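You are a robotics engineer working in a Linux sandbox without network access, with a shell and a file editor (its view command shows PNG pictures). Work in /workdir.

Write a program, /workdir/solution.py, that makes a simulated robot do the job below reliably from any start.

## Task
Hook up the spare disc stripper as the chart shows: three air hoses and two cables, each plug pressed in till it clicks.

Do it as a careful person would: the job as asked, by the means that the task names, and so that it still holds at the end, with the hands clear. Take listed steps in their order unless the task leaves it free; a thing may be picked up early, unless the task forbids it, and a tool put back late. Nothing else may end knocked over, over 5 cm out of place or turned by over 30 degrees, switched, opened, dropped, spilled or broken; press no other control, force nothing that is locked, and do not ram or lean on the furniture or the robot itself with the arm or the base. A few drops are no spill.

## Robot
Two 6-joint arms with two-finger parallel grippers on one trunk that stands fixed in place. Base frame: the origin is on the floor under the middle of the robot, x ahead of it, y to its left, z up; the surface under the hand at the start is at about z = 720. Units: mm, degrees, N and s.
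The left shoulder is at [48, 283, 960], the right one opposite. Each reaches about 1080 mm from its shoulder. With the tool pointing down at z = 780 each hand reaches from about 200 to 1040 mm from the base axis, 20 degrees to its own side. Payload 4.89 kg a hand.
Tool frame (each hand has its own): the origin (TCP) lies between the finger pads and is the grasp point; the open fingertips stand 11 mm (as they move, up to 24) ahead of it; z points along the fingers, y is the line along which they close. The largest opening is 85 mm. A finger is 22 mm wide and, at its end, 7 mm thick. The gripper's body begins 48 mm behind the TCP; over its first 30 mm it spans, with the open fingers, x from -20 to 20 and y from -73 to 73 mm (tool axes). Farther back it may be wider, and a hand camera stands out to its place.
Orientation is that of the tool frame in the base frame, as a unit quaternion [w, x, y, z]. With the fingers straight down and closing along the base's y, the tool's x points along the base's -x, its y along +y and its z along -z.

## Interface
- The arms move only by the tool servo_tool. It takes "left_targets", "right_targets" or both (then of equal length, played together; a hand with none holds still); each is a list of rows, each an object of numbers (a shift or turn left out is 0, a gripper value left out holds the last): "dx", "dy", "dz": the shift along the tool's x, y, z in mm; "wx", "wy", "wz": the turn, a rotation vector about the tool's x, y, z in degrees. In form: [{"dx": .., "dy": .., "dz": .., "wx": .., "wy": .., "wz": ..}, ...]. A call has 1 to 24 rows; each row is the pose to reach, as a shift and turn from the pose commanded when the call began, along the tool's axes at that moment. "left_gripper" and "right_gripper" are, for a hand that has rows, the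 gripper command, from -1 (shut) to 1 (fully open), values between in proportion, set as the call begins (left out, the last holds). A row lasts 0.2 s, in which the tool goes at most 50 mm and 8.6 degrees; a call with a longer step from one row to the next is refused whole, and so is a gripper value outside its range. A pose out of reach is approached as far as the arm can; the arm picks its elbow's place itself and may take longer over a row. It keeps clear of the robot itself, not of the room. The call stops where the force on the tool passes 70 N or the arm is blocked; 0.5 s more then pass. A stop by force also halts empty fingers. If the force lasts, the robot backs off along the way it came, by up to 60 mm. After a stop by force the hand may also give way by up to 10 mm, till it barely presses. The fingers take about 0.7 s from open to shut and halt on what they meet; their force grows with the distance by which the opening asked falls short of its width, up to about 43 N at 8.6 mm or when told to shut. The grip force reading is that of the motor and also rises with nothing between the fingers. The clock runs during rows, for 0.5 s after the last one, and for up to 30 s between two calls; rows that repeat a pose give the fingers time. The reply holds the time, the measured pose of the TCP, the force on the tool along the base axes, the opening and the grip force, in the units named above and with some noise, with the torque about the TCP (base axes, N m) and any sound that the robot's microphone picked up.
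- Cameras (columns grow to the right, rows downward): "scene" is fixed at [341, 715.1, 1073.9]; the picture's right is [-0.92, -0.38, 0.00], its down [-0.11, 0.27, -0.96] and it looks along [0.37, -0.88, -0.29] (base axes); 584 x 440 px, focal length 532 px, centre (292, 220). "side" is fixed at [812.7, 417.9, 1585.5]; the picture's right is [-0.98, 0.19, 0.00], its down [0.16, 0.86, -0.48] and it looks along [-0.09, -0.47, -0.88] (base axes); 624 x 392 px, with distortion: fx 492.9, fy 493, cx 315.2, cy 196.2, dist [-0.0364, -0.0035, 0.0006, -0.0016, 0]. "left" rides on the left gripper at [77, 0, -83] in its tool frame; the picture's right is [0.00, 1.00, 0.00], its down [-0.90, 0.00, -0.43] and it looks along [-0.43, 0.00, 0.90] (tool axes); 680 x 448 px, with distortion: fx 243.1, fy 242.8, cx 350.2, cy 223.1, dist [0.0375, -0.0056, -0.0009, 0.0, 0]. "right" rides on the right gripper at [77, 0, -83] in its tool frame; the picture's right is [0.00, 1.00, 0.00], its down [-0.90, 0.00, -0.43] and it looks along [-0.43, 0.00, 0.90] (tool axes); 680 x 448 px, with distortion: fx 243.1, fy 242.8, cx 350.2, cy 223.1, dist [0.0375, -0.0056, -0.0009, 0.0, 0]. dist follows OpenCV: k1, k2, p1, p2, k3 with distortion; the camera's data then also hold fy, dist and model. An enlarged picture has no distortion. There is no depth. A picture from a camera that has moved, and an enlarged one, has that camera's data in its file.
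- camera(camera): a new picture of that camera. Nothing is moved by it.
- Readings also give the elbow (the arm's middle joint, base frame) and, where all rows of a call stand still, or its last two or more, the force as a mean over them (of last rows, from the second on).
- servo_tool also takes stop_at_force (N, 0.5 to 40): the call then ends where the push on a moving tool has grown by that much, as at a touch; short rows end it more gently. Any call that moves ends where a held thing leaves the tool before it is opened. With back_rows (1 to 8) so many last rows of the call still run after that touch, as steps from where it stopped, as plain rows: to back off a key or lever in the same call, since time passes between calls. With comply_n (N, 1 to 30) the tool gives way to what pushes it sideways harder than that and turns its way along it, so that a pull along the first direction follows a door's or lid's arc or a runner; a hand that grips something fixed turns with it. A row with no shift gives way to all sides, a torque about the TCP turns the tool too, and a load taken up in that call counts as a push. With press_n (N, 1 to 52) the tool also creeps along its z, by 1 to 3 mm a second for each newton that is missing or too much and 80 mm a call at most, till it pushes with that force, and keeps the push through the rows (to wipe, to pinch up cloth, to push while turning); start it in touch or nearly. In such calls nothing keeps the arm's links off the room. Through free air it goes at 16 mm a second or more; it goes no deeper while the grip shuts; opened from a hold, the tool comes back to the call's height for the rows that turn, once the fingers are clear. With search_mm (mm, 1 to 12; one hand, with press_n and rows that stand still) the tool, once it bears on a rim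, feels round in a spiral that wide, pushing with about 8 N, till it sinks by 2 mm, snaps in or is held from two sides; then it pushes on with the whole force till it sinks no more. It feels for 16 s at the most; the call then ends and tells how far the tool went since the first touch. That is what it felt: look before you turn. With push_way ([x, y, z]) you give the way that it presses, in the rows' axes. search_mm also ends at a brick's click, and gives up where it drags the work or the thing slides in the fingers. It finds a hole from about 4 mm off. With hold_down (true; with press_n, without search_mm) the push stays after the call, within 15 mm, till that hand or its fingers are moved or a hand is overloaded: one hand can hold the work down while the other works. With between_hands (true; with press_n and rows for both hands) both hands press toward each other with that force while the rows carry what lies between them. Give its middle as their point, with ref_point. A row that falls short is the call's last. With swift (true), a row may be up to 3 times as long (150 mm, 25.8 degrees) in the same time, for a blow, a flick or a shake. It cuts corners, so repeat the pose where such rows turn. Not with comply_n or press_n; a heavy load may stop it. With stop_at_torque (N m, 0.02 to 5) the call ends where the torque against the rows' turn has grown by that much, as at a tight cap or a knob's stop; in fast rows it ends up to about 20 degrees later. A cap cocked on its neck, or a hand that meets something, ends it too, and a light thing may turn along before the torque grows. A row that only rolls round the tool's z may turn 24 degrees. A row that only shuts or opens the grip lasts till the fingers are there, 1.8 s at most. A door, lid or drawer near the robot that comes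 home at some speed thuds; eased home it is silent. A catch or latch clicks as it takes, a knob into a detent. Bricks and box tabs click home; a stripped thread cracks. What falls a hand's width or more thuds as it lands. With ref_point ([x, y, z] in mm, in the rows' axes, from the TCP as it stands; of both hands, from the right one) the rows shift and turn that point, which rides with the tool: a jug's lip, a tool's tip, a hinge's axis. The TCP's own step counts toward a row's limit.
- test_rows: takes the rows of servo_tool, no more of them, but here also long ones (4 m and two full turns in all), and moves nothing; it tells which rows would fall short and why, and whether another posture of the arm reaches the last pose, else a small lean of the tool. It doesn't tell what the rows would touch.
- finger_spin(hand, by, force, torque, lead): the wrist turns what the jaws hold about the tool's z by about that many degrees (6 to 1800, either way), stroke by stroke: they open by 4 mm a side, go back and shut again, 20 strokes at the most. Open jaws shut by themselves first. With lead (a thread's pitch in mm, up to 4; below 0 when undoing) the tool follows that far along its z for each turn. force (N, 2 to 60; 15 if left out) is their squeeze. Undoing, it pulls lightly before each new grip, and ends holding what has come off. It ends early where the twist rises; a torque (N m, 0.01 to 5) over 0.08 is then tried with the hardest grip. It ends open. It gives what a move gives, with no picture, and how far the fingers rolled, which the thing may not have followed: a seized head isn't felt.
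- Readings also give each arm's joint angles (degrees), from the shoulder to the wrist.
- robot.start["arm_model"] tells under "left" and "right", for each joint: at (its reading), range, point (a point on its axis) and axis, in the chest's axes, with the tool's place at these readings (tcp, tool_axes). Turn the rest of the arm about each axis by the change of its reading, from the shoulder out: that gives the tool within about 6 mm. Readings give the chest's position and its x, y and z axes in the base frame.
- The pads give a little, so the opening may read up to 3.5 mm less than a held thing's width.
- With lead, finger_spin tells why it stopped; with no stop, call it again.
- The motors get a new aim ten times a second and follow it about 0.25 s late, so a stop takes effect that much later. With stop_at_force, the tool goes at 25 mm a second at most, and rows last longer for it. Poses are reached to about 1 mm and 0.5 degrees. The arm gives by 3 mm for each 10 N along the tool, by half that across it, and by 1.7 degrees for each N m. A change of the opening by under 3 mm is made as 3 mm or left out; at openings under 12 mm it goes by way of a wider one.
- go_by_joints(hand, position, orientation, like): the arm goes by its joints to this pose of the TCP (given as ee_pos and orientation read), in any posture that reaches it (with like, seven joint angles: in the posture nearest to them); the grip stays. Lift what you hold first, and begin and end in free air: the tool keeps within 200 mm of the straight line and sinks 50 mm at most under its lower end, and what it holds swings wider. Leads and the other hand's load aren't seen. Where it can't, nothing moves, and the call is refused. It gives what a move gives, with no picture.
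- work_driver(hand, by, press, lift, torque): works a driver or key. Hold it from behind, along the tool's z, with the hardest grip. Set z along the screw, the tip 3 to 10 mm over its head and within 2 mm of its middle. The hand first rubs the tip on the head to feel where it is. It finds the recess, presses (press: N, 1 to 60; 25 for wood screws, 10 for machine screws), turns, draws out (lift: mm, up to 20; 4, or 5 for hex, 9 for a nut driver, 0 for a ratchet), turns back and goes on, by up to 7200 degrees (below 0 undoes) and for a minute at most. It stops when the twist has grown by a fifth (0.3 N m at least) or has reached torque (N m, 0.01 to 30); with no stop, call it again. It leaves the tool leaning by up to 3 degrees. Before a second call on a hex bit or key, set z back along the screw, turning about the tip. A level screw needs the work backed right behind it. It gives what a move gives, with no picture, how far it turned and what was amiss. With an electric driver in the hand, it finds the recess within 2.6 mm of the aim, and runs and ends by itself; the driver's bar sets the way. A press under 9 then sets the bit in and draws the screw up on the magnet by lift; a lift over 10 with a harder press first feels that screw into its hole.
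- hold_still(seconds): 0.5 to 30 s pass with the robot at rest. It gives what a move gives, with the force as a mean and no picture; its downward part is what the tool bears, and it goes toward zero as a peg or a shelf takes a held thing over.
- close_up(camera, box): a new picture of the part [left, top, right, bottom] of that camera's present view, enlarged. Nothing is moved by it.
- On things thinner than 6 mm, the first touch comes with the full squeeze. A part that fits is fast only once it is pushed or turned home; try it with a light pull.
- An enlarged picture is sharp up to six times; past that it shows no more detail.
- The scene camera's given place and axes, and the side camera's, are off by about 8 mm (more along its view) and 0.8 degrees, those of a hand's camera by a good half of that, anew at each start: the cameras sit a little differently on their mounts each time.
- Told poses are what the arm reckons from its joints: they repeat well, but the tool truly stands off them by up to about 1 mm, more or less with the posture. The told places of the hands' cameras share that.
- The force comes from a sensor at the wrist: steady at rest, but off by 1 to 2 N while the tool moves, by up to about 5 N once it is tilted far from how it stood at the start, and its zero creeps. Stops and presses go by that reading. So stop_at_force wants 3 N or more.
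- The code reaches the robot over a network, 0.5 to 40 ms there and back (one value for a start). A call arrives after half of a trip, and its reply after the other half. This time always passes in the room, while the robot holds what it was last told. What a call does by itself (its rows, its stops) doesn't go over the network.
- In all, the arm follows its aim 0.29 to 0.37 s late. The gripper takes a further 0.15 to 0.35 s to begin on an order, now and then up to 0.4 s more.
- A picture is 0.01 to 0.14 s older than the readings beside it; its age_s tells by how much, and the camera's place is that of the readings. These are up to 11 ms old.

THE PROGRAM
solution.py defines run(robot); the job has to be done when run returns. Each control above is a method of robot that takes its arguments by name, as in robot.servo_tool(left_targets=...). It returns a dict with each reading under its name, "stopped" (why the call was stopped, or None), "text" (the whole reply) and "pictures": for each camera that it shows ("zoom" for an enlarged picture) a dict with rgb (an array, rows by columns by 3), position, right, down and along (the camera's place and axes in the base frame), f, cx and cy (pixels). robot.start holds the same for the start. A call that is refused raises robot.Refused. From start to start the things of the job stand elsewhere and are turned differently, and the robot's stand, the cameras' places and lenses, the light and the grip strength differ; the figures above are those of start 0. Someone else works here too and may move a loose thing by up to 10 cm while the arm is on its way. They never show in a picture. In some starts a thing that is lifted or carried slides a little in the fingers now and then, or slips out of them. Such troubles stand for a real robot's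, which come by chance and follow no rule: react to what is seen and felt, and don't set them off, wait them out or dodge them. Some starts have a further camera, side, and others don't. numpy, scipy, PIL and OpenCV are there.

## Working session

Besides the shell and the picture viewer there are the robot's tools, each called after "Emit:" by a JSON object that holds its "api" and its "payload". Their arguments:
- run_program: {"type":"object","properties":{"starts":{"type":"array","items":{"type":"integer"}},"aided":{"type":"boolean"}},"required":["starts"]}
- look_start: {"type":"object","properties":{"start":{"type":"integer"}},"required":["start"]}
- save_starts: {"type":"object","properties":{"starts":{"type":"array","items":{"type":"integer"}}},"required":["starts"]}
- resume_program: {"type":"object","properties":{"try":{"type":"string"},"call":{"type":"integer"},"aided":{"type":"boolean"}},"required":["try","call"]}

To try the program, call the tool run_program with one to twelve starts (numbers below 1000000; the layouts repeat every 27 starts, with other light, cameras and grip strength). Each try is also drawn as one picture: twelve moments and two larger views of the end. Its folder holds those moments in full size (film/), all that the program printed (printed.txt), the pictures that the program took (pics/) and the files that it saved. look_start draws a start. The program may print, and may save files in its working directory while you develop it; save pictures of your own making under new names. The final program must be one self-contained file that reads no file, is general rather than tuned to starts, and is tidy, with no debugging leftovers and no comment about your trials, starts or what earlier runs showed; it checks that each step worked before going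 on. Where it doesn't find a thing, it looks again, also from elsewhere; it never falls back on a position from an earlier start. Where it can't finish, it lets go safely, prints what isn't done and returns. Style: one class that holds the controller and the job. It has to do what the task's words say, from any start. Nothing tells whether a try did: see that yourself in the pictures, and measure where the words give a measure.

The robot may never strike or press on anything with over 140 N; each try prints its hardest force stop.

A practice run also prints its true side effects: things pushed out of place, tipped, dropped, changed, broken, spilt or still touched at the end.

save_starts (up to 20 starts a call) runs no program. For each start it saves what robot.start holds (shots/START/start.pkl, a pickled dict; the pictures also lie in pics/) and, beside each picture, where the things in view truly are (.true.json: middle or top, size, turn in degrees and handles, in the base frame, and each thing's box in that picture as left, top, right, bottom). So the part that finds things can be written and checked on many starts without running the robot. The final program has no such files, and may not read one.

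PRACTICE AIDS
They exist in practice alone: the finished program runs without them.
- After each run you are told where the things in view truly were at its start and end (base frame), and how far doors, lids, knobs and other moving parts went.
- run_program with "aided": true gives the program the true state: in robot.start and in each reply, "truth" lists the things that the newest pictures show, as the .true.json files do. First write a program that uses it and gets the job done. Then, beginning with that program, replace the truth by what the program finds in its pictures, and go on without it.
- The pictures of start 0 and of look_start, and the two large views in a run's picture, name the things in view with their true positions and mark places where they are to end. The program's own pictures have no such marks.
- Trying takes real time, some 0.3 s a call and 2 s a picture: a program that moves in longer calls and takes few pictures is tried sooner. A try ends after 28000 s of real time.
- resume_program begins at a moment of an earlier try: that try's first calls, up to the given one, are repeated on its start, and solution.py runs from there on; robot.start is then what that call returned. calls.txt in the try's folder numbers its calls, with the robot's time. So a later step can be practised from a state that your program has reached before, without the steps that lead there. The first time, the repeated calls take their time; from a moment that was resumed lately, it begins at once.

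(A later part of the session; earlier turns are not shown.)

```bash
cd /workdir && cat src/a_head.py && wc -l src/*.py && cat ed.py build.sh
```

```text
"""Hook up the spare disc stripper: three air hoses and two cables, ten plugs in all.

The hand cameras find the plate and are calibrated on its sockets. Each plug is found where it
lies, taken with the hand leaning by 45 degrees, stood upright, measured in the fingers and pressed
into its socket till it clicks. A plug that cannot be taken that way is first laid somewhere better,
if need be by its lead. At the end every plug is looked at, and one that is not home is done again.
Units are mm, degrees and N; places are in the base frame unless they are called local (plate frame).
"""
import functools
import itertools
from types import SimpleNamespace as Record

import cv2
import numpy as np
from scipy import ndimage
from scipy.optimize import least_squares
from scipy.spatial.transform import Rotation

# The chart: each lead with its two sockets.
CHART = {
    "blue": ("AIR", "P"),
    "red": ("A", "SHUT"),
    "green": ("B", "OPEN"),
    "grey": ("COIL", "OUT"),
    "yellow": ("EYE", "IN"),
}
COLOUR_OF = {name: colour for colour, names in CHART.items() for name in names}
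CABLES = ("grey", "yellow")
LEAD_LENGTH = {"blue": 290, "red": 320, "green": 320, "grey": 340, "yellow": 260}

# The plate in its own frame: y runs along the row of sockets, x to the back, z up from the bench.
SOCKETS = {
    "AIR": (-22, 200, 28), "P": (0, 124, 34), "A": (0, 82, 34), "B": (0, 40, 34),
    "COIL": (0, -4, 34), "SHUT": (0, -82, 36), "OPEN": (0, -128, 36),
    "OUT": (0, -202, 32), "IN": (0, -248, 32), "EYE": (0, -315, 61),
}
ROW_MIDDLE, END_SOCKETS = -50, ("AIR", "EYE")
TOWARD_MATE = {a: np.sign(SOCKETS[b][1] - SOCKETS[a][1]) for pair in CHART.values() for a, b in (pair, pair[::-1])}
# Solid parts as (x from, x to, y from, y to, top).
PLATE = (-83, 67, -361, 262, 4)
BLOCKS = [
    (-52, 42, 179, 221, 28), (-3, 33, 182, 218, 41), (-39, 21, -29, 147, 34),
    (-38, 21, -151, -59, 36), (21, 58, -142, -68, 34), (57, 62, -144, -66, 44),
    (-38, 20, -271, -179, 32), (-38, 20, -336, -293, 61),
]
CRAMPED = [PLATE, (67, 92, -172, -38, 4)]  # the plate, and the strip behind the stripper's back wall
PAINTED_BLOCKS = {"blue": BLOCKS[4:5], "yellow": BLOCKS[6:7]}
FITTINGS = [
    (-65, 52, 188, 213, 11), (-50, 33, 48, 72, 11), (-50, -38, -117, -93, 11),
    (-50, 33, -238, -213, 11), (-50, 33, -330, -305, 11),
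    (-77, -65, 243, 255, 10), (49, 61, 243, 255, 10),
    (-77, -65, -355, -343, 10), (49, 61, -355, -343, 10),
]

CHART_HALF_WIDTH = 210
CHART_SLOPE = np.array([0.574, 0.0, 0.819])

# A plug's radius along its axis, from the lead's end to the collar; its pin runs on to PIN_TIP.
PLUG_PROFILE = [(-27, 2.9), (-22.01, 3.9), (-22, 5.0), (-19, 7.8), (1, 7.8), (1.01, 7.5), (9, 7.5)]
PIN_TIP, PIN_LENGTH, BODY_MIDDLE, BODY_RADIUS = 22.0, 13.0, -9.0, 7.9
SEATED_HEIGHT = PIN_TIP - PIN_LENGTH
GRIP_STATION, PAD_TIP, PAD_HALF_WIDTH = -11.5, 24.0, 11.0

# Ways to take a plug or its lead, as (cost, lean, depth, camera side), and the rolls about its axis.
PLUGGING_STYLES = [((lean - 45) ** 2 / 16 + 8 * (6.5 - depth), lean, depth, 1)
                   for lean in (45, 53, 37, 60) for depth in (6.5, 5.5, 4.5)]
SHIFTING_STYLES = [(abs(lean - 90) / 6 + 5 * (6.5 - depth), lean, depth, side)
                   for lean in range(45, 136, 15) for depth in (6.5, 4.5, 2.5) for side in (1, -1)]
TUGGING_STYLES = [(abs(lean - 90) / 4 + 12 - depth, lean, depth, side)
                  for lean in (90, 65, 115) for depth in (12, 0.8) for side in (1, -1)]
ROLLS = (0, -5, 5, -12, 12, -25, 25, -45, 45, -70, 70, -100, 100, -135, 135)

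FRONT_LOOKOUT, BACK_LOOKOUT, FURTHER_LOOKOUTS = (-50, 170), (160, 170), [(60, 120), (70, 350), (-130, 250)]
INSPECTION_LOOKOUTS = [(-70, 150, 140, 0, -45), (-50, 210, 190, -20, -25), (-70, 130, 120, 0, -50)]
LAYING_HALF_WIDTH = 480  # how far to the side a plug may be laid down
HOVER = 32  # how far over its seat a plug is lined up
HOME_GAP = 0.8  # a plug that stands farther out than this is not quite home
# Strokes of the pin across a socket, from and to (x, y) along the plate's axes.
SWEEPS = [((-22, 0), (28, 0)), ((16, 0), (-45, 0)), ((0, 16), (0, -30)), ((0, -16), (0, 30))]
SNAG_FORCE = 8  # a lead that pulls harder than this has caught on something
UPWARD_GIVE, SIDEWAYS_GIVE = 0.48, 0.3  # mm for each N on the leaning hand

HANDS = ("left", "right")
SIDE = {"left": 1, "right": -1}
ARM_BASE = np.array([60.0, 420.0, 960.0])
BENCH_Z = 720.0
UP = np.array([0.0, 0.0, 1.0])
FINGERS_DOWN = np.diag([-1.0, 1.0, -1.0])
STAND_STILL = [{"dz": 0}] * 3


   91 src/a_head.py
  237 src/b_geom.py
  424 src/c_plug.py
  740 src/d_job.py
   95 src/z_dev.py
 1587 total
import re
def rep(f,a,b):
    s=open('/workdir/src/'+f).read(); assert s.count(a)==1,(s.count(a),a); open('/workdir/src/'+f,'w').write(s.replace(a,b))
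def setdef(f,name,new):
    """Replace a function or method by new text."""
    s=open('/workdir/src/'+f).read()
    m=re.search(r'^( *)def %s\('%name,s,re.M); ind=m.group(1)
    e=re.compile(r'\n\n+(?=%s\S)'%(' {0,%d}'%len(ind))+r'|\Z').search(s,m.end())
    open('/workdir/src/'+f,'w').write(s[:m.start()]+new.strip('\n')+s[e.start():] if new else s[:m.start()]+s[e.end():])
cd /workdir
cat src/a_head.py src/b_geom.py src/c_plug.py src/d_job.py > lib.py
if [ "$1" = final ]; then cp lib.py solution.py; else cat lib.py src/z_dev.py > solution.py; fi
python3 -c "import solution"
python3 chk.py
```

```bash
cd /workdir && sed -n 1,420p src/d_job.py
```

```text
# ---------------------------------------------------------------- the robot and its job

def cheapest(grasps):
    return min(grasps, key=lambda grasp: grasp.cost, default=None)


class Hookup:
    """The controller of the two arms and the job that they do."""

    def __init__(self, robot):
        self.robot = robot
        self.reply = robot.start
        self.start_poses = {hand: self.pose(hand) for hand in HANDS}
        self.mounts = {hand: np.zeros(6) for hand in HANDS}
        self.white = {}
        self.plate = self.chart = None
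        self.views = []
        self.seated = set()
        self.tried, self.laid = [], []
        self.popped = False

    # ------------------------------------------------------------ moving

    def pose(self, hand):
        w, x, y, z = self.reply[hand + "_orientation"]
        return np.array(self.reply[hand + "_ee_pos"], float), Rotation.from_quat([x, y, z, w]).as_matrix()

    def opening(self, hand):
        return self.reply[hand + "_opening"]

    def holds_something(self, hand):
        return self.opening(hand) > 1.2

    def holds_plug(self, hand):
        return abs(self.opening(hand) - 2 * BODY_RADIUS) < 2.5

    def force(self, hand):
        return np.array(self.reply.get(hand + "_mean force") or self.reply[hand + "_wrist_force"], float)

    def heard(self, sound):
        return sound in self.reply["text"].partition("heard:")[2]

    def servo(self, **arguments):
        """One call of the arms; false if it was refused, stopped or fell short."""
        try:
            self.reply = self.robot.servo_tool(**arguments)
        except self.robot.Refused:
            return False
        self.popped |= self.heard("pop")
        return not self.reply["stopped"] and "out of reach" not in self.reply["text"]

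    def follow(self, paths, **options):
        """Lead each hand through its list of poses; false if something stopped it."""
        count = max(map(len, paths.values()))
        for first in range(0, count, 24):
            rows = {}
            for hand, path in paths.items():
                position, axes = self.pose(hand)
                poses = [path[min(i, len(path) - 1)] for i in range(first, min(count, first + 24))]
                steps = [np.r_[(p - position) @ axes, turn_vector(axes.T @ a)].tolist() for p, a in poses]
                rows[hand + "_targets"] = [dict(zip(("dx", "dy", "dz", "wx", "wy", "wz"), s)) for s in steps]
            if not self.servo(**rows, **options):
                return False
        return True

    def move(self, hand, *goals, step=45.0, **options):
        return self.follow({hand: route(hand, [self.pose(hand), *goals], step)}, **options)

    def haul(self, hand, *goals):
        """Move with a lead in tow, slowly enough to stop where it snags."""
        return self.move(hand, *goals, step=18, stop_at_force=SNAG_FORCE)

    def move_both(self, *goals):
        """Move both hands, wide open, through goals that each give a pose for both."""
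        paths = {hand: route(hand, [self.pose(hand)] + [goal[hand] for goal in goals + goals[-1:]]) for hand in HANDS}
        return self.follow(paths, left_gripper=1, right_gripper=1)

    def grip(self, hand, opening):
        self.servo(**{hand + "_targets": STAND_STILL, hand + "_gripper": opening / 42.5 - 1})

    def park(self, hand):
        goal = np.array([480.0, SIDE[hand] * 540, 1020]), tool_axes()
        if np.linalg.norm(goal[0] - self.pose(hand)[0]) > 20:
            self.move(hand, goal)

    def let_go(self, hand, way):
        """Open the fingers, draw them clear along the given way and bring the hand up on its own side."""
        self.grip(hand, 27)
        clear = shifted(self.pose(hand), 45 * way)
        self.move(hand, clear, step=15)
        self.move(hand, overhead(clear), self.lookouts(0)[hand])

    # ------------------------------------------------------------ looking

    def lookouts(self, x, y=170, z=230, yaw=0, lean=0):
        """Mirrored poses of both hands over the plate, y counted from the middle of its sockets."""
        return {hand: (plate_to_base(self.plate, [x, ROW_MIDDLE + SIDE[hand] * y, z]),
                       tool_axes(self.plate[3] + SIDE[hand] * yaw, (0, lean, 0))) for hand in HANDS}

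    def picture(self, hand):
        return self.robot.camera(camera=hand)["pictures"][hand]

    def view(self, hand, picture):
        view = add_colours(make_view(picture, self.mounts[hand]), self.white[hand])
        view.open = open_field(view, self.pose(hand), self.opening(hand) - 2)
        return view

    def close_up(self, hand, point, radius):
        """An enlarged view of what lies within the radius of a point, or None if it is out of sight."""
        wide = make_view(self.robot.start["pictures"][hand], self.mounts[hand])
        position, axes = self.pose(hand)
        start_position, start_axes = self.start_poses[hand]
        at_start = start_position + start_axes @ ((point - position) @ axes)
        size = np.array(wide.rgb.shape[1::-1])
        pixel = project(wide, at_start)
        if np.any(abs(pixel - size / 2) > size / 2 - 10):
            return None
        reach = radius * wide.focal[0] / ((at_start - wide.origin) @ wide.axes[:, 2])
        half = size * np.clip(reach / size[1], 1 / 12, 1 / 2)
        middle = np.clip(pixel, half, size - half)
        box = np.rint(np.r_[middle - half, middle + half]).astype(int).tolist()
        return self.view(hand, self.robot.close_up(camera=hand, box=box)["pictures"]["zoom"])

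    def socket(self, name):
        return plate_to_base(self.plate, SOCKETS[name])

    def calibrate(self):
        """Find the plate, and from its sockets how the cameras sit on the hands; false if that fails."""
        for x, y, z in ((677, 170, 950), (620, 260, 1000), (760, 200, 1000)):
            self.move_both({hand: (np.array([x, SIDE[hand] * y, z], float), tool_axes()) for hand in HANDS})
            pictures = {hand: self.picture(hand) for hand in HANDS}
            for hand in HANDS:
                if self.plate is None:
                    self.plate = find_plate(make_view(pictures[hand], self.mounts[hand]))
            if self.plate is not None:
                break
        else:
            return False
        first_pictures, sightings, error = pictures, [], np.inf
        for place in (None, (40, 170, 140, 0, 15), (0, 200, 160, -75), (0, 210, 160, 75), (-10, 170, 150, 0, -45)):
            if place:
                self.move_both(self.lookouts(*place))
                pictures = {hand: self.picture(hand) for hand in HANDS}
            for hand, picture in pictures.items():
                found = find_sockets(make_view(picture, self.mounts[hand]), {n: self.socket(n) for n in SOCKETS}, 19)
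                if found:
                    sightings.append((hand, picture, found))
                    self.plate, self.mounts, error = adjust(self.plate, self.mounts, sightings)
        for hand, picture in first_pictures.items():
            self.white[hand] = white_of(make_view(picture, self.mounts[hand]), self.plate)
        return error < 1.5

    def survey(self, x, y):
        """Take a wide picture with each hand from a lookout."""
        self.move_both(self.lookouts(x, y))
        return [self.view(hand, self.picture(hand)) for hand in HANDS]

    def guess_plugs(self, views, colour):
        """Where loose plugs of a colour may lie, the likeliest first and no place twice."""
        anchors = self.seated.intersection(CHART[colour])

        def allowed(points):
            free = self.clearance(points) > 2
            for name in anchors:
                free &= np.linalg.norm(points - self.socket(name), axis=-1) < LEAD_LENGTH[colour] + 40
            return free

        guesses, lookalikes = [], PAINTED_BLOCKS.get(colour, []) + [seated_box(name) for name in anchors]
        for guess in plug_guesses(views, colour, self.plate, allowed, lookalikes):
            known = [other.centre for other in guesses]
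            if guess.likeness > 0.35 and self.is_loose(guess) and not near(guess.centre, known, 20):
                guesses.append(guess)
        return guesses

    def is_loose(self, plug):
        places = [self.socket(name) + height * UP for name in self.seated for height in (10, 20, 30)]
        return self.clearance(plug.centre) > 1 and not near(plug.centre, places, 13)

    def find_plugs(self, colour, count):
        """Up to so many loose plugs of a colour, each confirmed in enlarged pictures."""
        plugs, self.views = [], []
        lookouts = [BACK_LOOKOUT, FRONT_LOOKOUT][::-1 if colour == "blue" else 1] + FURTHER_LOOKOUTS
        for number, lookout in enumerate(lookouts):
            views = self.survey(*lookout)
            self.views += views
            for guess in self.guess_plugs(views, colour)[:count + 3]:
                known = [plug.centre for plug in plugs]
                if len(plugs) < count and not near(guess.centre, known, 14):
                    plug = self.confirm(guess)
                    if plug and self.is_loose(plug) and not near(plug.centre, known, 14):
                        plugs.append(plug)
            if len(plugs) == count or (plugs and number):
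                break
        return plugs

    def confirm(self, guess):
        """The plug that enlarged pictures from both hands show at a guess, or None."""
        views = [view for view in (self.close_up(hand, guess.centre, 42) for hand in HANDS) if view]
        fits = [fit for fit in (measure_plug(view, guess) for view in views) if fit]
        if not fits:
            return None
        best = max(fits, key=lambda fit: fit.support)
        fits += [measure_plug(view, best) for view in views if view.origin is not best.eye]
        seconds = [fit for fit in fits if fit and fit.eye is not best.eye
                   and angle_between(fit.axis, best.axis) < 20 and np.linalg.norm(fit.centre - best.centre) < 20]
        if seconds and best.support > 0.55:
            return fuse([best, max(seconds, key=lambda fit: fit.support)])
        return fuse([best]) if best.support > 0.68 else None

    def look_again(self, hand, plug):
        """A plug as the nearby hand now sees it, or None."""
        view = self.close_up(hand, plug.centre, 42)
        fit = view and measure_plug(view, plug)
        if not fit or angle_between(fit.axis, plug.axis) > 40:
            return None
        unmoved = np.linalg.norm(np.cross(fit.centre - plug.centre, unit(fit.centre - fit.eye))) < 2
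        return fuse([fit] + plug.fits if unmoved else [fit])

    def look_in_hand(self, grasp):
        """Measure how the plug now sits between the fingers; returns it as seen there, or None."""
        position, axes = self.pose(grasp.hand)
        view = self.holds_plug(grasp.hand) and self.close_up(
            grasp.hand, position + axes @ (grasp.held.centre - 3 * grasp.held.axis), 31)
        held = view and measure_held(view, (position, axes), grasp.plug.colour, grasp.held)
        grasp.held = held or grasp.held
        return held or None

    # ------------------------------------------------------------ room to move

    def clearance(self, points):
        """The distance of points from the bench, the stripper, its seated plugs and the chart."""
        plugs = [seated_box(name) for name in self.seated]
        gaps = box_distance(base_to_plate(self.plate, points), [PLATE] + BLOCKS + FITTINGS + plugs)
        if self.chart is not None:
            local = base_to_plate(self.chart, points)
            before = local @ np.cross(CHART_SLOPE, [0, 1, 0])
            gaps = np.minimum(gaps, np.maximum(before, abs(local[..., 1]) - CHART_HALF_WIDTH - 8) - 4)
        return np.minimum(gaps, points[..., 2] - BENCH_Z)

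    def solid(self, points):
        """Where no lead can be; well in front of the plate one may hang down over the bench's edge."""
        return (self.clearance(points) < 0) & (base_to_plate(self.plate, points)[..., 0] > PLATE[0] - 80)

    def has_room(self, hand, poses, opening, margin=1.1):
        """Whether the arm reaches these poses with the hand clear of everything solid."""
        arms = [posture(hand, *pose) for pose in poses]
        if not all(arm.reaches for arm in arms):
            return False
        corners = np.concatenate([arm.corners for arm in arms])
        if (SIDE[hand] * np.r_[corners, [p for p, _ in poses]][:, 1]).min() < -300:
            return False
        return self.clearance(corners).min() > 60 and all(
            self.clearance(position + hand_points(opening) @ axes.T).min() > margin for position, axes in poses)

    def clutter(self, points):
        """For points near the bench: 0 where a wide picture shows it or the plate bare, up to 1 where none does."""
        on_plate = box_distance(base_to_plate(self.plate, points) * [1, 1, 0], [PLATE])
        bare = np.zeros(points.shape[:-1])
        for view in self.views:
            pixels = project(view, points)
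            match = (sample(view.maps["grey"], pixels) * (on_plate < 3)
                     + sample(view.maps["bench"], pixels) * (on_plate > -3))
            bare = np.maximum(bare, np.minimum(match, 1) * sample(view.open, pixels))
        return 1 - bare

    # ------------------------------------------------------------ planning

    def anchor(self, colour):
        """The socket that already holds one end of a lead, or None."""
        return next((self.socket(name) for name in CHART[colour] if name in self.seated), None)

    def grasps(self, plug, styles, radius=BODY_RADIUS, openings=(22,)):
        """The ways to take a plug, or a thinner piece of lead, in these styles that have room; the best first."""
        steepness, anchor = abs(plug.axis[2]), self.anchor(plug.colour)
        outward = -heading(self.plate[3]) if anchor is None else unit(plug.centre - anchor)
        _, top, across = plug_frame(plug.axis, UP if steepness < 0.9 else outward).T
        grasps = []
        for opening in openings:
            spots = [plug.centre + (GRIP_STATION + s) * plug.axis + side * t * across - radius / 2 * top
                     for s in (-6, 0, 6) for t in np.linspace(radius + 4, opening / 2 + 8, 4) for side in (-1, 1)]
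            crowding = 150 * self.clutter(np.array(spots)).mean() + (openings[0] - opening)
            for (cost, lean, depth, camera_side), roll in itertools.product(styles, ROLLS):
                held, to_wrist = hold(lean, depth, camera_side), heading(roll)[:2] @ [top, across]
                pose = tool_pose(held, plug.centre, plug.axis, to_wrist)
                cost += crowding + abs(roll) * (1 - 0.85 * steepness)
                grasps += [Record(plug=plug, hand=hand, held=held, to_wrist=to_wrist, pose=pose, opening=opening,
                                  cost=cost - SIDE[hand] * plug.centre[1] / 100, socket=None, overhang=0, aim=plug)
                           for hand in HANDS if pose[1][2, 2] < -0.35]
        for grasp in sorted(grasps, key=lambda grasp: grasp.cost):
            arm = posture(grasp.hand, *grasp.pose)
            if arm.reaches and abs(arm.roll) < 163:
                way_in = [shifted(grasp.pose, gap * grasp.to_wrist) for gap in (0, 10, 25, 45)]
                if self.has_room(grasp.hand, way_in + [overhead(way_in[-1])], grasp.opening):
                    yield grasp

    def seating_pose(self, grasp):
        """The tool pose with the held plug home in its socket, or None."""
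        for yaw in (0, -15, 15, -30, 30):
            pose = tool_pose(grasp.held, self.socket(grasp.socket) + SEATED_HEIGHT * UP, -UP,
                             -heading(self.plate[3] + SIDE[grasp.hand] * yaw))
            if self.has_room(grasp.hand, [shifted(pose, gap * UP) for gap in (4, 70)], 27):
                return pose
        return None

    def trouble(self, plug, name, other):
        """How badly the other, loose plug of a lead would be placed once this one is in the named socket."""
        offset = (other.centre - self.socket(name)) * [1, 1, 0]
        distance, span = np.linalg.norm(offset), LEAD_LENGTH[plug.colour] - 60
        local = base_to_plate(self.plate, self.socket(name) + offset * span / distance) * [1, 1, 0]
        overtaken = (plug.centre - other.centre)[1] * offset[1] > 0
        coiled = local[0] > 0 and offset[1] * TOWARD_MATE[name] < 0.3 * distance
        return ((0.05 if local[0] > 0 else 0.2) * max(distance - span, 0) + 0.2 * max(span - distance, 0)
                + max(45 - box_distance(local, BLOCKS), 0) + 0.4 * max(-130 - local[0], 0)
                + (10 if plug.centre[0] > self.plate[0] else 80) * overtaken + 40 * coiled)

    def way_cost(self, plug, name, plugs):
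        """What it costs to bring one of a lead's loose plugs to the named socket."""
        return (((plug.centre - self.socket(name))[1] / 70) ** 2
                + sum(self.trouble(plug, name, other) for other in plugs if other is not plug))

    def would_coil(self, grasp):
        """Whether a second plug would go from the far side of the first to a socket at the end of the row.

        That winds the lead round the first plug, and the coil then lies on a socket.
        """
        plug, behind = grasp.plug, grasp.plug.centre[0] > self.plate[0]
        return (self.anchor(plug.colour) is not None and grasp.socket in END_SOCKETS
                and plug.axis[1] * TOWARD_MATE[grasp.socket] > (0 if behind else 0.45))

    def setbacks(self, plug):
        return sum(np.linalg.norm(plug.centre - place) < 15 for place in self.tried)

    def plan_plugging(self, plugs, names):
        """The best grasp from which a plug goes straight into one of the sockets, or None."""
        plans = []
        for plug, name in itertools.product(plugs, names):
            if self.setbacks(plug) < 2:
                for grasp in itertools.islice(self.grasps(plug, PLUGGING_STYLES), 12):
                    grasp.socket = name
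                    if self.seating_pose(grasp):
                        grasp.cost += 40 * self.setbacks(plug) + self.way_cost(plug, name, plugs)
                        plans.append(grasp)
                        break
        return cheapest(plans)

    def resting_pose(self, grasp, start):
        """A tool pose that lays a plug down near the grasp's aim, clear and easy to take (or None), and its cost."""
        hand, plug, roll = grasp.hand, grasp.aim, posture(grasp.hand, *start).roll
        places = level_grid([40, ROW_MIDDLE, BODY_RADIUS], 180, LAYING_HALF_WIDTH, 12).reshape(-1, 3)
        places = plate_to_base(self.plate, places[box_distance(places * [1, 1, 0], [PLATE]) > 25])
        moves, anchor = np.linalg.norm(places - plug.centre, axis=1), self.anchor(plug.colour)
        good = (moves > 30) & (moves < 420)
        if anchor is not None:
            good &= abs(np.linalg.norm(places - anchor, axis=1) - LEAD_LENGTH[plug.colour] + 90) < 35
        if not good.any():
            return None, np.inf
        places, moves = places[good], moves[good]
        mate_side = sum(TOWARD_MATE[name] for name in self.seated.intersection(CHART[plug.colour]))
        repeats = sum(np.linalg.norm(places - place, axis=1) < 130 for place in self.laid)
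        patch = level_grid([-8, 0, -5], 30, 28, 4)[::3].reshape(-1, 3)
        costs, angles = [], np.arange(-120, 121, 15.0)
        for angle in angles:
            axis = heading(angle)
            trail = (places - 120 * axis) - (plug.centre - 120 * plug.axis)
            if anchor is None:
                strain = 0.5 * np.linalg.norm(trail, axis=1) + 1.5 * np.maximum(-trail @ plug.axis, 0)
                strain += angle_between(axis, plug.axis)
            else:
                strain = 600 * np.linalg.norm(unit(places - anchor) - axis, axis=1) + 400 * (angle * mate_side <= 0)
            crowding = self.clutter(places[:, None] + patch @ turn([0, 0, angle]).T).mean(1)
            costs.append(1500 * crowding + 0.4 * moves + 160 * repeats + strain)
        for index in np.argsort(costs, axis=None)[:3000]:
            axis, centre = heading(angles[index // len(places)]), places[index % len(places)]
            position, axes = tool_pose(grasp.held, centre - grasp.overhang * axis + 0.5 * UP, axis, UP)
            position[2] = max(position[2], BENCH_Z + 1 - (hand_points(27) @ axes[2]).min())
            if (abs(posture(hand, position, axes).roll - roll) < 180
                    and self.has_room(hand, [(position + gap * UP, axes) for gap in (1, 60)], 27)):
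                takes = [tool_pose(hold(45, 6.5), centre + [20, 0, 0], turn([0, 0, swing]) @ axis, UP)
                         for swing in (-18, 0, 18)]
                if any(self.has_room(taker, takes, 28) for taker in HANDS):
                    return (position, axes), np.ravel(costs)[index]
        return None, np.inf

    def plan_shifting(self, plugs):
        """The best grasp with which to lay a plug somewhere better, or None."""
        plans = {}
        for number, plug in enumerate(plugs):
            if self.setbacks(plug) < 4:
                for grasp in itertools.islice(self.grasps(plug, SHIFTING_STYLES), 30):
                    plans.setdefault((number, grasp.hand, grasp.held.axis[0] > 0), grasp)
        for grasp in plans.values():
            grasp.cost += 40 * self.setbacks(grasp.plug) + self.resting_pose(grasp, grasp.pose)[1] / 5
            grasp.cost += min(self.way_cost(grasp.plug, name, plugs) for name in CHART[grasp.plug.colour]) / 2
        return cheapest(grasp for grasp in plans.values() if grasp.cost < np.inf)

    def plan_drawing(self, plugs):
        """Where only one plug of a loose lead lies in the open: the grasp that draws the other out by it."""
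        places = [base_to_plate(self.plate, plug.centre) * [1, 1, 0] for plug in plugs]
        free = [(plug, place) for plug, place in zip(plugs, places) if box_distance(place, CRAMPED) > 0]
        if len(free) != 1:
            return None
        plug, (x, y, _) = free[0]
        way = np.sign(plug.centre[1] - trace_lead(self.views, plug, 160, self.plate, self.solid)[0][-1, 1])
        y = np.clip(y + 230 * way, ROW_MIDDLE - LAYING_HALF_WIDTH, ROW_MIDDLE + LAYING_HALF_WIDTH)
        goal = plate_to_base(self.plate, [200 if x > 0 else -130, y, BODY_RADIUS])
        plans = []
        for grasp in itertools.islice(self.grasps(plug, SHIFTING_STYLES), 12):
            grasp.aim = Record(colour=plug.colour, centre=goal, axis=heading(80 * way))
            if rest := self.resting_pose(grasp, grasp.pose)[0]:
                grasp.cost += np.linalg.norm(rest[0] - goal) / 5
                plans.append(grasp)
        return cheapest(plans)

    def plan_tugging(self, colour, plugs):
        """The best grasp of a lead, for when its plug cannot be taken or is not seen; or None."""
        if len(self.views) < 6:
            self.views += self.survey(*FURTHER_LOOKOUTS[0])
        traces = [trace_lead(self.views, plug, 140, self.plate, self.solid) for plug in plugs]
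        if not plugs and self.anchor(colour) is not None:
            root = Record(colour=colour, centre=self.anchor(colour) + SEATED_HEIGHT * UP, axis=-UP)
```

```bash
cd /workdir && sed -n 420,900p src/d_job.py
```

```text
            root = Record(colour=colour, centre=self.anchor(colour) + SEATED_HEIGHT * UP, axis=-UP)
            points, plainness = trace_lead(self.views, root, LEAD_LENGTH[colour], self.plate, self.solid)
            traces = [(points[:10:-1], plainness[:10:-1])]
        plans = []
        for points, plainness in traces:
            plainness[points[:, 2] < BENCH_Z - 3] = 0
            points[:, 2] = np.maximum(points[:, 2], BENCH_Z + 2)
            for i in range(2, len(points) - 1, 2):
                axis, doubt = unit(points[i - 1] - points[i + 1]), 1 - plainness[i - 1:i + 2].min()
                piece = Record(colour=colour, centre=points[i] - GRIP_STATION * axis, axis=axis)
                grasp = doubt < 0.8 and next(self.grasps(piece, TUGGING_STYLES, 2, (28, 17)), None)
                if grasp:
                    grasp.overhang = 8 * i + 15
                    grasp.aim = Record(colour=colour, centre=piece.centre + grasp.overhang * axis, axis=axis)
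                    grasp.cost += 0.3 * grasp.overhang + 80 * doubt + 40 * self.setbacks(piece)
                    plans.append(grasp)
        return cheapest(plans)

    # ------------------------------------------------------------ handling plugs

    def approach(self, grasp):
        """Clear the other arm away and bring the hand, opened just enough, close over its grasp."""
        self.park(HANDS[grasp.hand == "left"])
        above = shifted(grasp.pose, 45 * grasp.to_wrist)
        return self.move(grasp.hand, overhead(above), above, **{grasp.hand + "_gripper": grasp.opening / 42.5 - 1})

    def pick(self, grasp):
        """Take a plug, following it by eye until the fingers stand round it; false if it is not in them."""
        hand, roll = grasp.hand, posture(grasp.hand, *grasp.pose).roll
        plug = self.approach(grasp) and self.look_again(hand, grasp.plug)
        if not plug:
            return False
        for _ in range(3):
            grasp.pose = tool_pose(grasp.held, plug.centre, plug.axis, grasp.to_wrist)
            way_in = [shifted(grasp.pose, gap * grasp.to_wrist) for gap in (18, 2.5)]
            wrist_flips = abs(posture(hand, *grasp.pose).roll - roll) > 90
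            if wrist_flips or not self.has_room(hand, way_in, grasp.opening, margin=-1):
                return False
            if (self.pose(hand)[0] - grasp.pose[0]) @ grasp.to_wrist > 25:
                self.move(hand, way_in[0], step=15)
            self.move(hand, grasp.pose, step=4, stop_at_force=6)
            before, plug = plug, self.look_again(hand, plug)
            if not plug or abs((plug.centre - before.centre) @ before.axis) < 2.5:
                break
        if (self.pose(hand)[0] - grasp.pose[0]) @ grasp.to_wrist > BODY_RADIUS:
            self.tried.append(grasp.plug.centre)
            return False
        return self.close_on_plug(hand) and self.move(hand, shifted(self.pose(hand), 45 * grasp.to_wrist), step=12)

    def close_on_plug(self, hand):
        """Shut the fingers on a plug, gently where a lead is wedged beside it; false if they do not get it."""
        self.grip(hand, 17)
        if self.opening(hand) > 18:
            self.grip(hand, 12.5)
            if not 14.8 < self.opening(hand) < 17.2:
                return False
        self.grip(hand, 0)
        return self.opening(hand) > 10

    def slackened(self, grasp, pose):
        """A pose drawn in toward the lead's seated plug, so far that the lead does not pull on it."""
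        anchor = self.anchor(grasp.plug.colour)
        if anchor is None:
            return pose
        offset = pose[0] + pose[1] @ grasp.held.centre - (anchor + 40 * UP)
        reach = np.sqrt(max((LEAD_LENGTH[grasp.plug.colour] - grasp.overhang) ** 2 - offset[2] ** 2, 0))
        return shifted(pose, min(reach - np.hypot(*offset[:2]), 0) * unit(offset * [1, 1, 0]))

    def lay_down(self, grasp):
        """Lay a held plug, or one that hangs on its held lead, on a clear spot or back where it was; let go."""
        hand, start = grasp.hand, self.pose(grasp.hand)
        if self.holds_something(hand):
            rest = self.resting_pose(grasp, start)[0] or grasp.pose
            touchdown = shifted(rest, 0.4 * grasp.overhang * rest[1] @ grasp.held.axis)
            line = base_to_plate(self.plate, np.linspace(start[0], rest[0], 30)) * [1, 1, 0]
            height = BENCH_Z + min((130 if box_distance(line, BLOCKS).min() < 25 else 65) + 0.9 * grasp.overhang, 175)
            raised = [self.slackened(grasp, (np.r_[(0.85 * a[0] + 0.15 * b[0])[:2], max(height, a[0][2])], a[1]))
                      for a, b in ((start, rest), (touchdown, start))]
            if not self.haul(hand, *raised, shifted(rest, 12 * UP)) and self.holds_something(hand):
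                rest = grasp.pose
                self.haul(hand, shifted(start, max(self.pose(hand)[0][2] - start[0][2] - 15, 0) * UP), start)
            if self.holds_something(hand):
                self.move(hand, rest, step=4, stop_at_force=5)
                self.laid.append(rest[0] + rest[1] @ grasp.held.centre)
        self.let_go(hand, UP)

    def lay_out(self, grasp):
        """Lift a whole lead off the plate by its held plug, and lay it out on the bench behind."""
        hand, colour, side = grasp.hand, grasp.plug.colour, SIDE[grasp.hand]
        near_end, far_end = plate_to_base(self.plate, [[160, ROW_MIDDLE + side * y, BODY_RADIUS] for y in (240, -70)])
        top, axes = shifted(self.pose(hand), (LEAD_LENGTH[colour] + 30) * UP)
        self.haul(hand, (top, axes), within_reach(hand, (np.r_[far_end[:2], top[2]], axes)))
        grasp.aim = Record(colour=colour, centre=near_end, axis=unit(near_end - far_end))
        self.lay_down(grasp)

    def tug(self, grasp):
        """Take a lead near its loose plug and lay that end somewhere better."""
        hand = grasp.hand
        self.tried.append(grasp.plug.centre)
        if not self.approach(grasp):
            return self.let_go(hand, UP)
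        self.move(hand, shifted(grasp.pose, -6 * grasp.to_wrist), step=4, stop_at_force=9)
        self.grip(hand, 0)
        self.haul(hand, shifted(self.pose(hand), 30 * UP))
        self.lay_down(grasp)

    def handle(self, grasp):
        """Pick a plug up and plug it in, or else lay it down; one that came with another lead is put back."""
        hand = grasp.hand
        self.tried.append(grasp.plug.centre)
        if not self.pick(grasp):
            return self.let_go(hand, grasp.to_wrist)
        held = self.look_in_hand(grasp)
        if self.opening(hand) > 2 * BODY_RADIUS + 0.4 or (held and not held.alone):
            self.tried.append(grasp.plug.centre)
            self.move(hand, grasp.pose, step=5, stop_at_force=5)
            return self.let_go(hand, grasp.to_wrist)
        home = grasp.socket and held and len(pad_contact(held)) > 20 and self.seating_pose(grasp)
        if home and self.carry(hand, home):
            return self.plug_in(grasp)
        return self.lay_down(grasp)

    def carry(self, hand, home):
        """Stand a plug up over its socket; from behind, cross the plate only there, clear of other leads' arches."""
        start, back, ready = self.pose(hand), heading(self.plate[3]), shifted(home, HOVER * UP)
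        before = shifted(ready, 10 * UP - 40 * back)
        behind = np.clip((start[0] - before[0]) @ back, 0, 180)
        high = shifted(before, max(BENCH_Z + (150 if behind else 115) - before[0][2], 0) * UP)
        turning = route(hand, [start, high])
        abreast = (high[0] + behind * back, turning[len(turning) // 2][1]) if behind else high
        raised = shifted(start, (abreast[0] - start[0]) * [0.3, 0.3, 1])
        return self.move(hand, raised, abreast, high, before, ready, step=22)

    # ------------------------------------------------------------ at the socket

    def plug_in(self, grasp):
        """Press a plug into the socket under it and let go; with no click, sweep the socket and try again."""
        hand = grasp.hand
        for stroke in [None] + SWEEPS:
            home = self.line_up(grasp)
            if not home:
                break
            if stroke:
                self.sweep(grasp, home, stroke)
            clicked = self.insert(hand, home)
            fully_down = self.holds_plug(hand) and (self.pose(hand)[0] - home[0])[2] < 1
            if clicked or (fully_down and stroke == SWEEPS[-1]):
                self.seated.add(grasp.socket)
                self.laid.clear()
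                return self.let_go(hand, -home[1][:, 2])
            self.move(hand, shifted(self.pose(hand), 18 * UP), shifted(home, HOVER * UP), step=4)
        if not self.holds_plug(hand):
            self.let_go(hand, -self.pose(hand)[1][:, 2])
            self.inspect([grasp.socket])
        elif self.anchor(grasp.plug.colour) is None and grasp.plug.centre[0] < self.plate[0]:
            self.lay_out(grasp)  # in front, a loose and twisted lead could roll off the bench
        else:
            self.lay_down(grasp)

    def line_up(self, grasp):
        """Stand a held plug upright over its socket; returns the tool pose that seats it, or None."""
        for _ in range(4):
            self.look_in_hand(grasp)
            home = self.holds_plug(grasp.hand) and self.seating_pose(grasp)
            if not home:
                break
            if angle_between(self.pose(grasp.hand)[1] @ grasp.held.axis, -UP) < 10:
                return home
            self.move(grasp.hand, shifted(home, HOVER * UP), step=6)
        return None

    def sweep(self, grasp, home, stroke):
        """Draw the pin low across its socket, as far as there is room; this pushes off a lead that lies there."""
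        hand, low = grasp.hand, shifted(home, (PIN_LENGTH + 1.5) * UP)
        offsets = np.linspace(*stroke, 26) @ [heading(self.plate[3]), heading(self.plate[3] + 90)]
        path = [shifted(low, offset) for offset in offsets
                if self.clearance(self.socket(grasp.socket) + offset + 11 * UP) > 9
                and self.has_room(hand, [shifted(low, offset)], 2 * BODY_RADIUS)]
        if path:
            self.move(hand, shifted(path[0], 17 * UP), step=10)
            self.move(hand, path[0], path[-1], step=4, stop_at_force=7)
            self.move(hand, shifted(self.pose(hand), 20 * UP), shifted(home, HOVER * UP), step=10)

    def has_entered(self, hand, home):
        return self.pose(hand)[0][2] < home[0][2] + PIN_LENGTH - 2.3

    def push(self, hand, depth, unloaded):
        """Go down by a depth, and give way to the side as far as the force asks."""
        sideways = np.clip(SIDEWAYS_GIVE * (self.force(hand) - unloaded), -1.5, 1.5) * [1, 1, 0]
        goal = shifted(self.pose(hand), sideways - depth * UP)
        self.move(hand, goal, goal, step=3)

    def feel_for_hole(self, hand, home):
        """Let the pin find its hole, then take back most of the hand's stray, which has only tilted the plug."""
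        down = (-UP @ self.pose(hand)[1]).tolist()
        self.servo(**{hand + "_targets": STAND_STILL}, press_n=9, search_mm=4, push_way=down)
        stray = (self.pose(hand)[0] - home[0]) * [1, 1, 0]
        goal = shifted(self.pose(hand), np.clip(stray, -1.2, 1.2) - stray)
        self.move(hand, goal, goal, step=3)

    def insert(self, hand, home):
        """Set the pin into its socket, press harder step by step and ease off; true if it clicked."""
        over = shifted(home, (PIN_LENGTH + 4) * UP)
        self.move(hand, over, over, step=8)
        unloaded = self.force(hand)
        self.push(hand, 10, unloaded)
        if not self.has_entered(hand, home):
            self.feel_for_hole(hand, home)
        for force in (8, 17, 23, 28):
            short = self.pose(hand)[0][2] - home[0][2]
            if self.heard("snap") or not self.has_entered(hand, home) or short < -3:
                break
            missing = force - (self.force(hand) - unloaded)[2]
            self.push(hand, max(short - 3, 0) * (force < 10) + max(UPWARD_GIVE * missing, 1), unloaded)
        clicked = self.heard("snap")
        self.push(hand, -UPWARD_GIVE * (self.force(hand) - unloaded)[2], unloaded)
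        return clicked or self.heard("snap")

    def unplug(self, name, gap=0):
        """Draw a plug that stands this far out of its socket; returns the grasp that holds it, or None."""
        self.seated.discard(name)
        plug = Record(colour=COLOUR_OF[name], centre=self.socket(name) + (SEATED_HEIGHT + gap) * UP, axis=-UP)
        for hand in sorted(HANDS, key=lambda hand: -SIDE[hand] * plug.centre[1]):
            grasp = Record(plug=plug, hand=hand, held=hold(45, 8), opening=27, socket=name, overhang=0, aim=plug)
            if home := self.seating_pose(grasp):
                grasp.pose, grasp.to_wrist = shifted(home, gap * UP), -home[1][:, 2]
                if self.approach(grasp) and self.move(hand, grasp.pose, step=5, stop_at_force=10):
                    self.grip(hand, 0)
                    if 13 < self.opening(hand) < 17.5:
                        self.move(hand, shifted(home, HOVER * UP), step=4)
                        return grasp
                self.let_go(hand, grasp.to_wrist)
        self.seated.add(name)
        return None

    def reseat(self, gaps):
        """Draw the plugs that stand out of their sockets by these gaps, and plug them in anew."""
        for name, gap in gaps.items():
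            if grasp := self.unplug(name, gap):
                self.plug_in(grasp)

    # ------------------------------------------------------------ the job

    def start_afresh(self, colour):
        """Where a lead's second plug could not be had, draw the first again, lay the lead out and begin anew."""
        done = self.seated.intersection(CHART[colour])
        if len(done) == 1 and (grasp := self.unplug(*done)):
            self.lay_out(grasp)
            self.plug_loose_ends(colour)

    def plug_loose_ends(self, colour):
        """Look for a lead's loose plugs and handle the best placed one, till none is left or none can be had."""
        tugs = 0
        for attempt in range(12):
            if self.popped:
                self.reseat(self.inspect(sorted(self.seated)))
            names = [name for name in CHART[colour] if name not in self.seated]
            if not names:
                return
            plugs = self.find_plugs(colour, len(names))
            grasp = self.plan_plugging(plugs, names)
            if attempt < 2 and len(names) == 2:
                grasp = self.plan_drawing(plugs) or grasp
            if not grasp or (attempt < 4 and self.would_coil(grasp)):
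                grasp = self.plan_shifting(plugs) or grasp
            # Once it is plugged in, the grey cable runs over the steel and among the hoses: no place for a tug.
            may_tug = len(names) == 2 or (tugs < 2 and colour != "grey")
            if grasp:
                self.handle(grasp)
            elif may_tug and (grasp := self.plan_tugging(colour, plugs)):
                self.tug(grasp)
                tugs += len(names) == 1
            else:
                return

    def inspect(self, names):
        """See from the front which of these sockets hold a plug; returns the gaps of those that are not home."""
        self.popped &= not self.seated.issubset(names)
        readings = {}
        for place in INSPECTION_LOOKOUTS:
            doubtful = [name for name in names if not readings.get(name) or np.median(readings[name]) > HOME_GAP]
            if not doubtful:
                break
            if self.move_both(self.lookouts(-90), self.lookouts(*place)):
                for name in doubtful:
                    view = self.close_up(HANDS[SOCKETS[name][1] < ROW_MIDDLE], self.socket(name) + 20 * UP, 32)
                    gap = view and measure_standing(view, COLOUR_OF[name], self.socket(name))
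                    readings.setdefault(name, []).extend([] if gap is None else [gap])
            self.move_both(self.lookouts(-90))
        gaps = {name: np.median(seen) for name, seen in readings.items() if seen}
        self.seated = self.seated.difference(readings).union(gaps)
        return {name: gap for name, gap in gaps.items() if gap > HOME_GAP}

    def run(self):
        """Connect the leads in the chart's order, look all plugs over and make good what is amiss."""
        if not self.calibrate():
            print("Not done: the stripper's sockets were not found, so nothing is plugged in.")
            return
        for lookout in [BACK_LOOKOUT] + FURTHER_LOOKOUTS[:2]:
            if self.chart is None:
                self.chart = find_chart(self.survey(*lookout), self.plate)
        gaps = {}
        for repeat in range(6):
            self.reseat(gaps)
            for colour in CHART:
                self.plug_loose_ends(colour)
                # At first a cable waits: its plug may come free once the other cable is off the bench.
                if repeat or colour not in CABLES:
                    self.start_afresh(colour)
            gaps = self.inspect(sorted(self.seated))
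            missing = [name for name in SOCKETS if name in gaps or name not in self.seated]
            if not missing:
                break
            self.tried.clear()
        for hand in HANDS:
            self.park(hand)
        print("Not done: no plug is seen home in " + ", ".join(missing) if missing else "All ten plugs are home.")


def run(robot):
    Hookup(robot).run()
```

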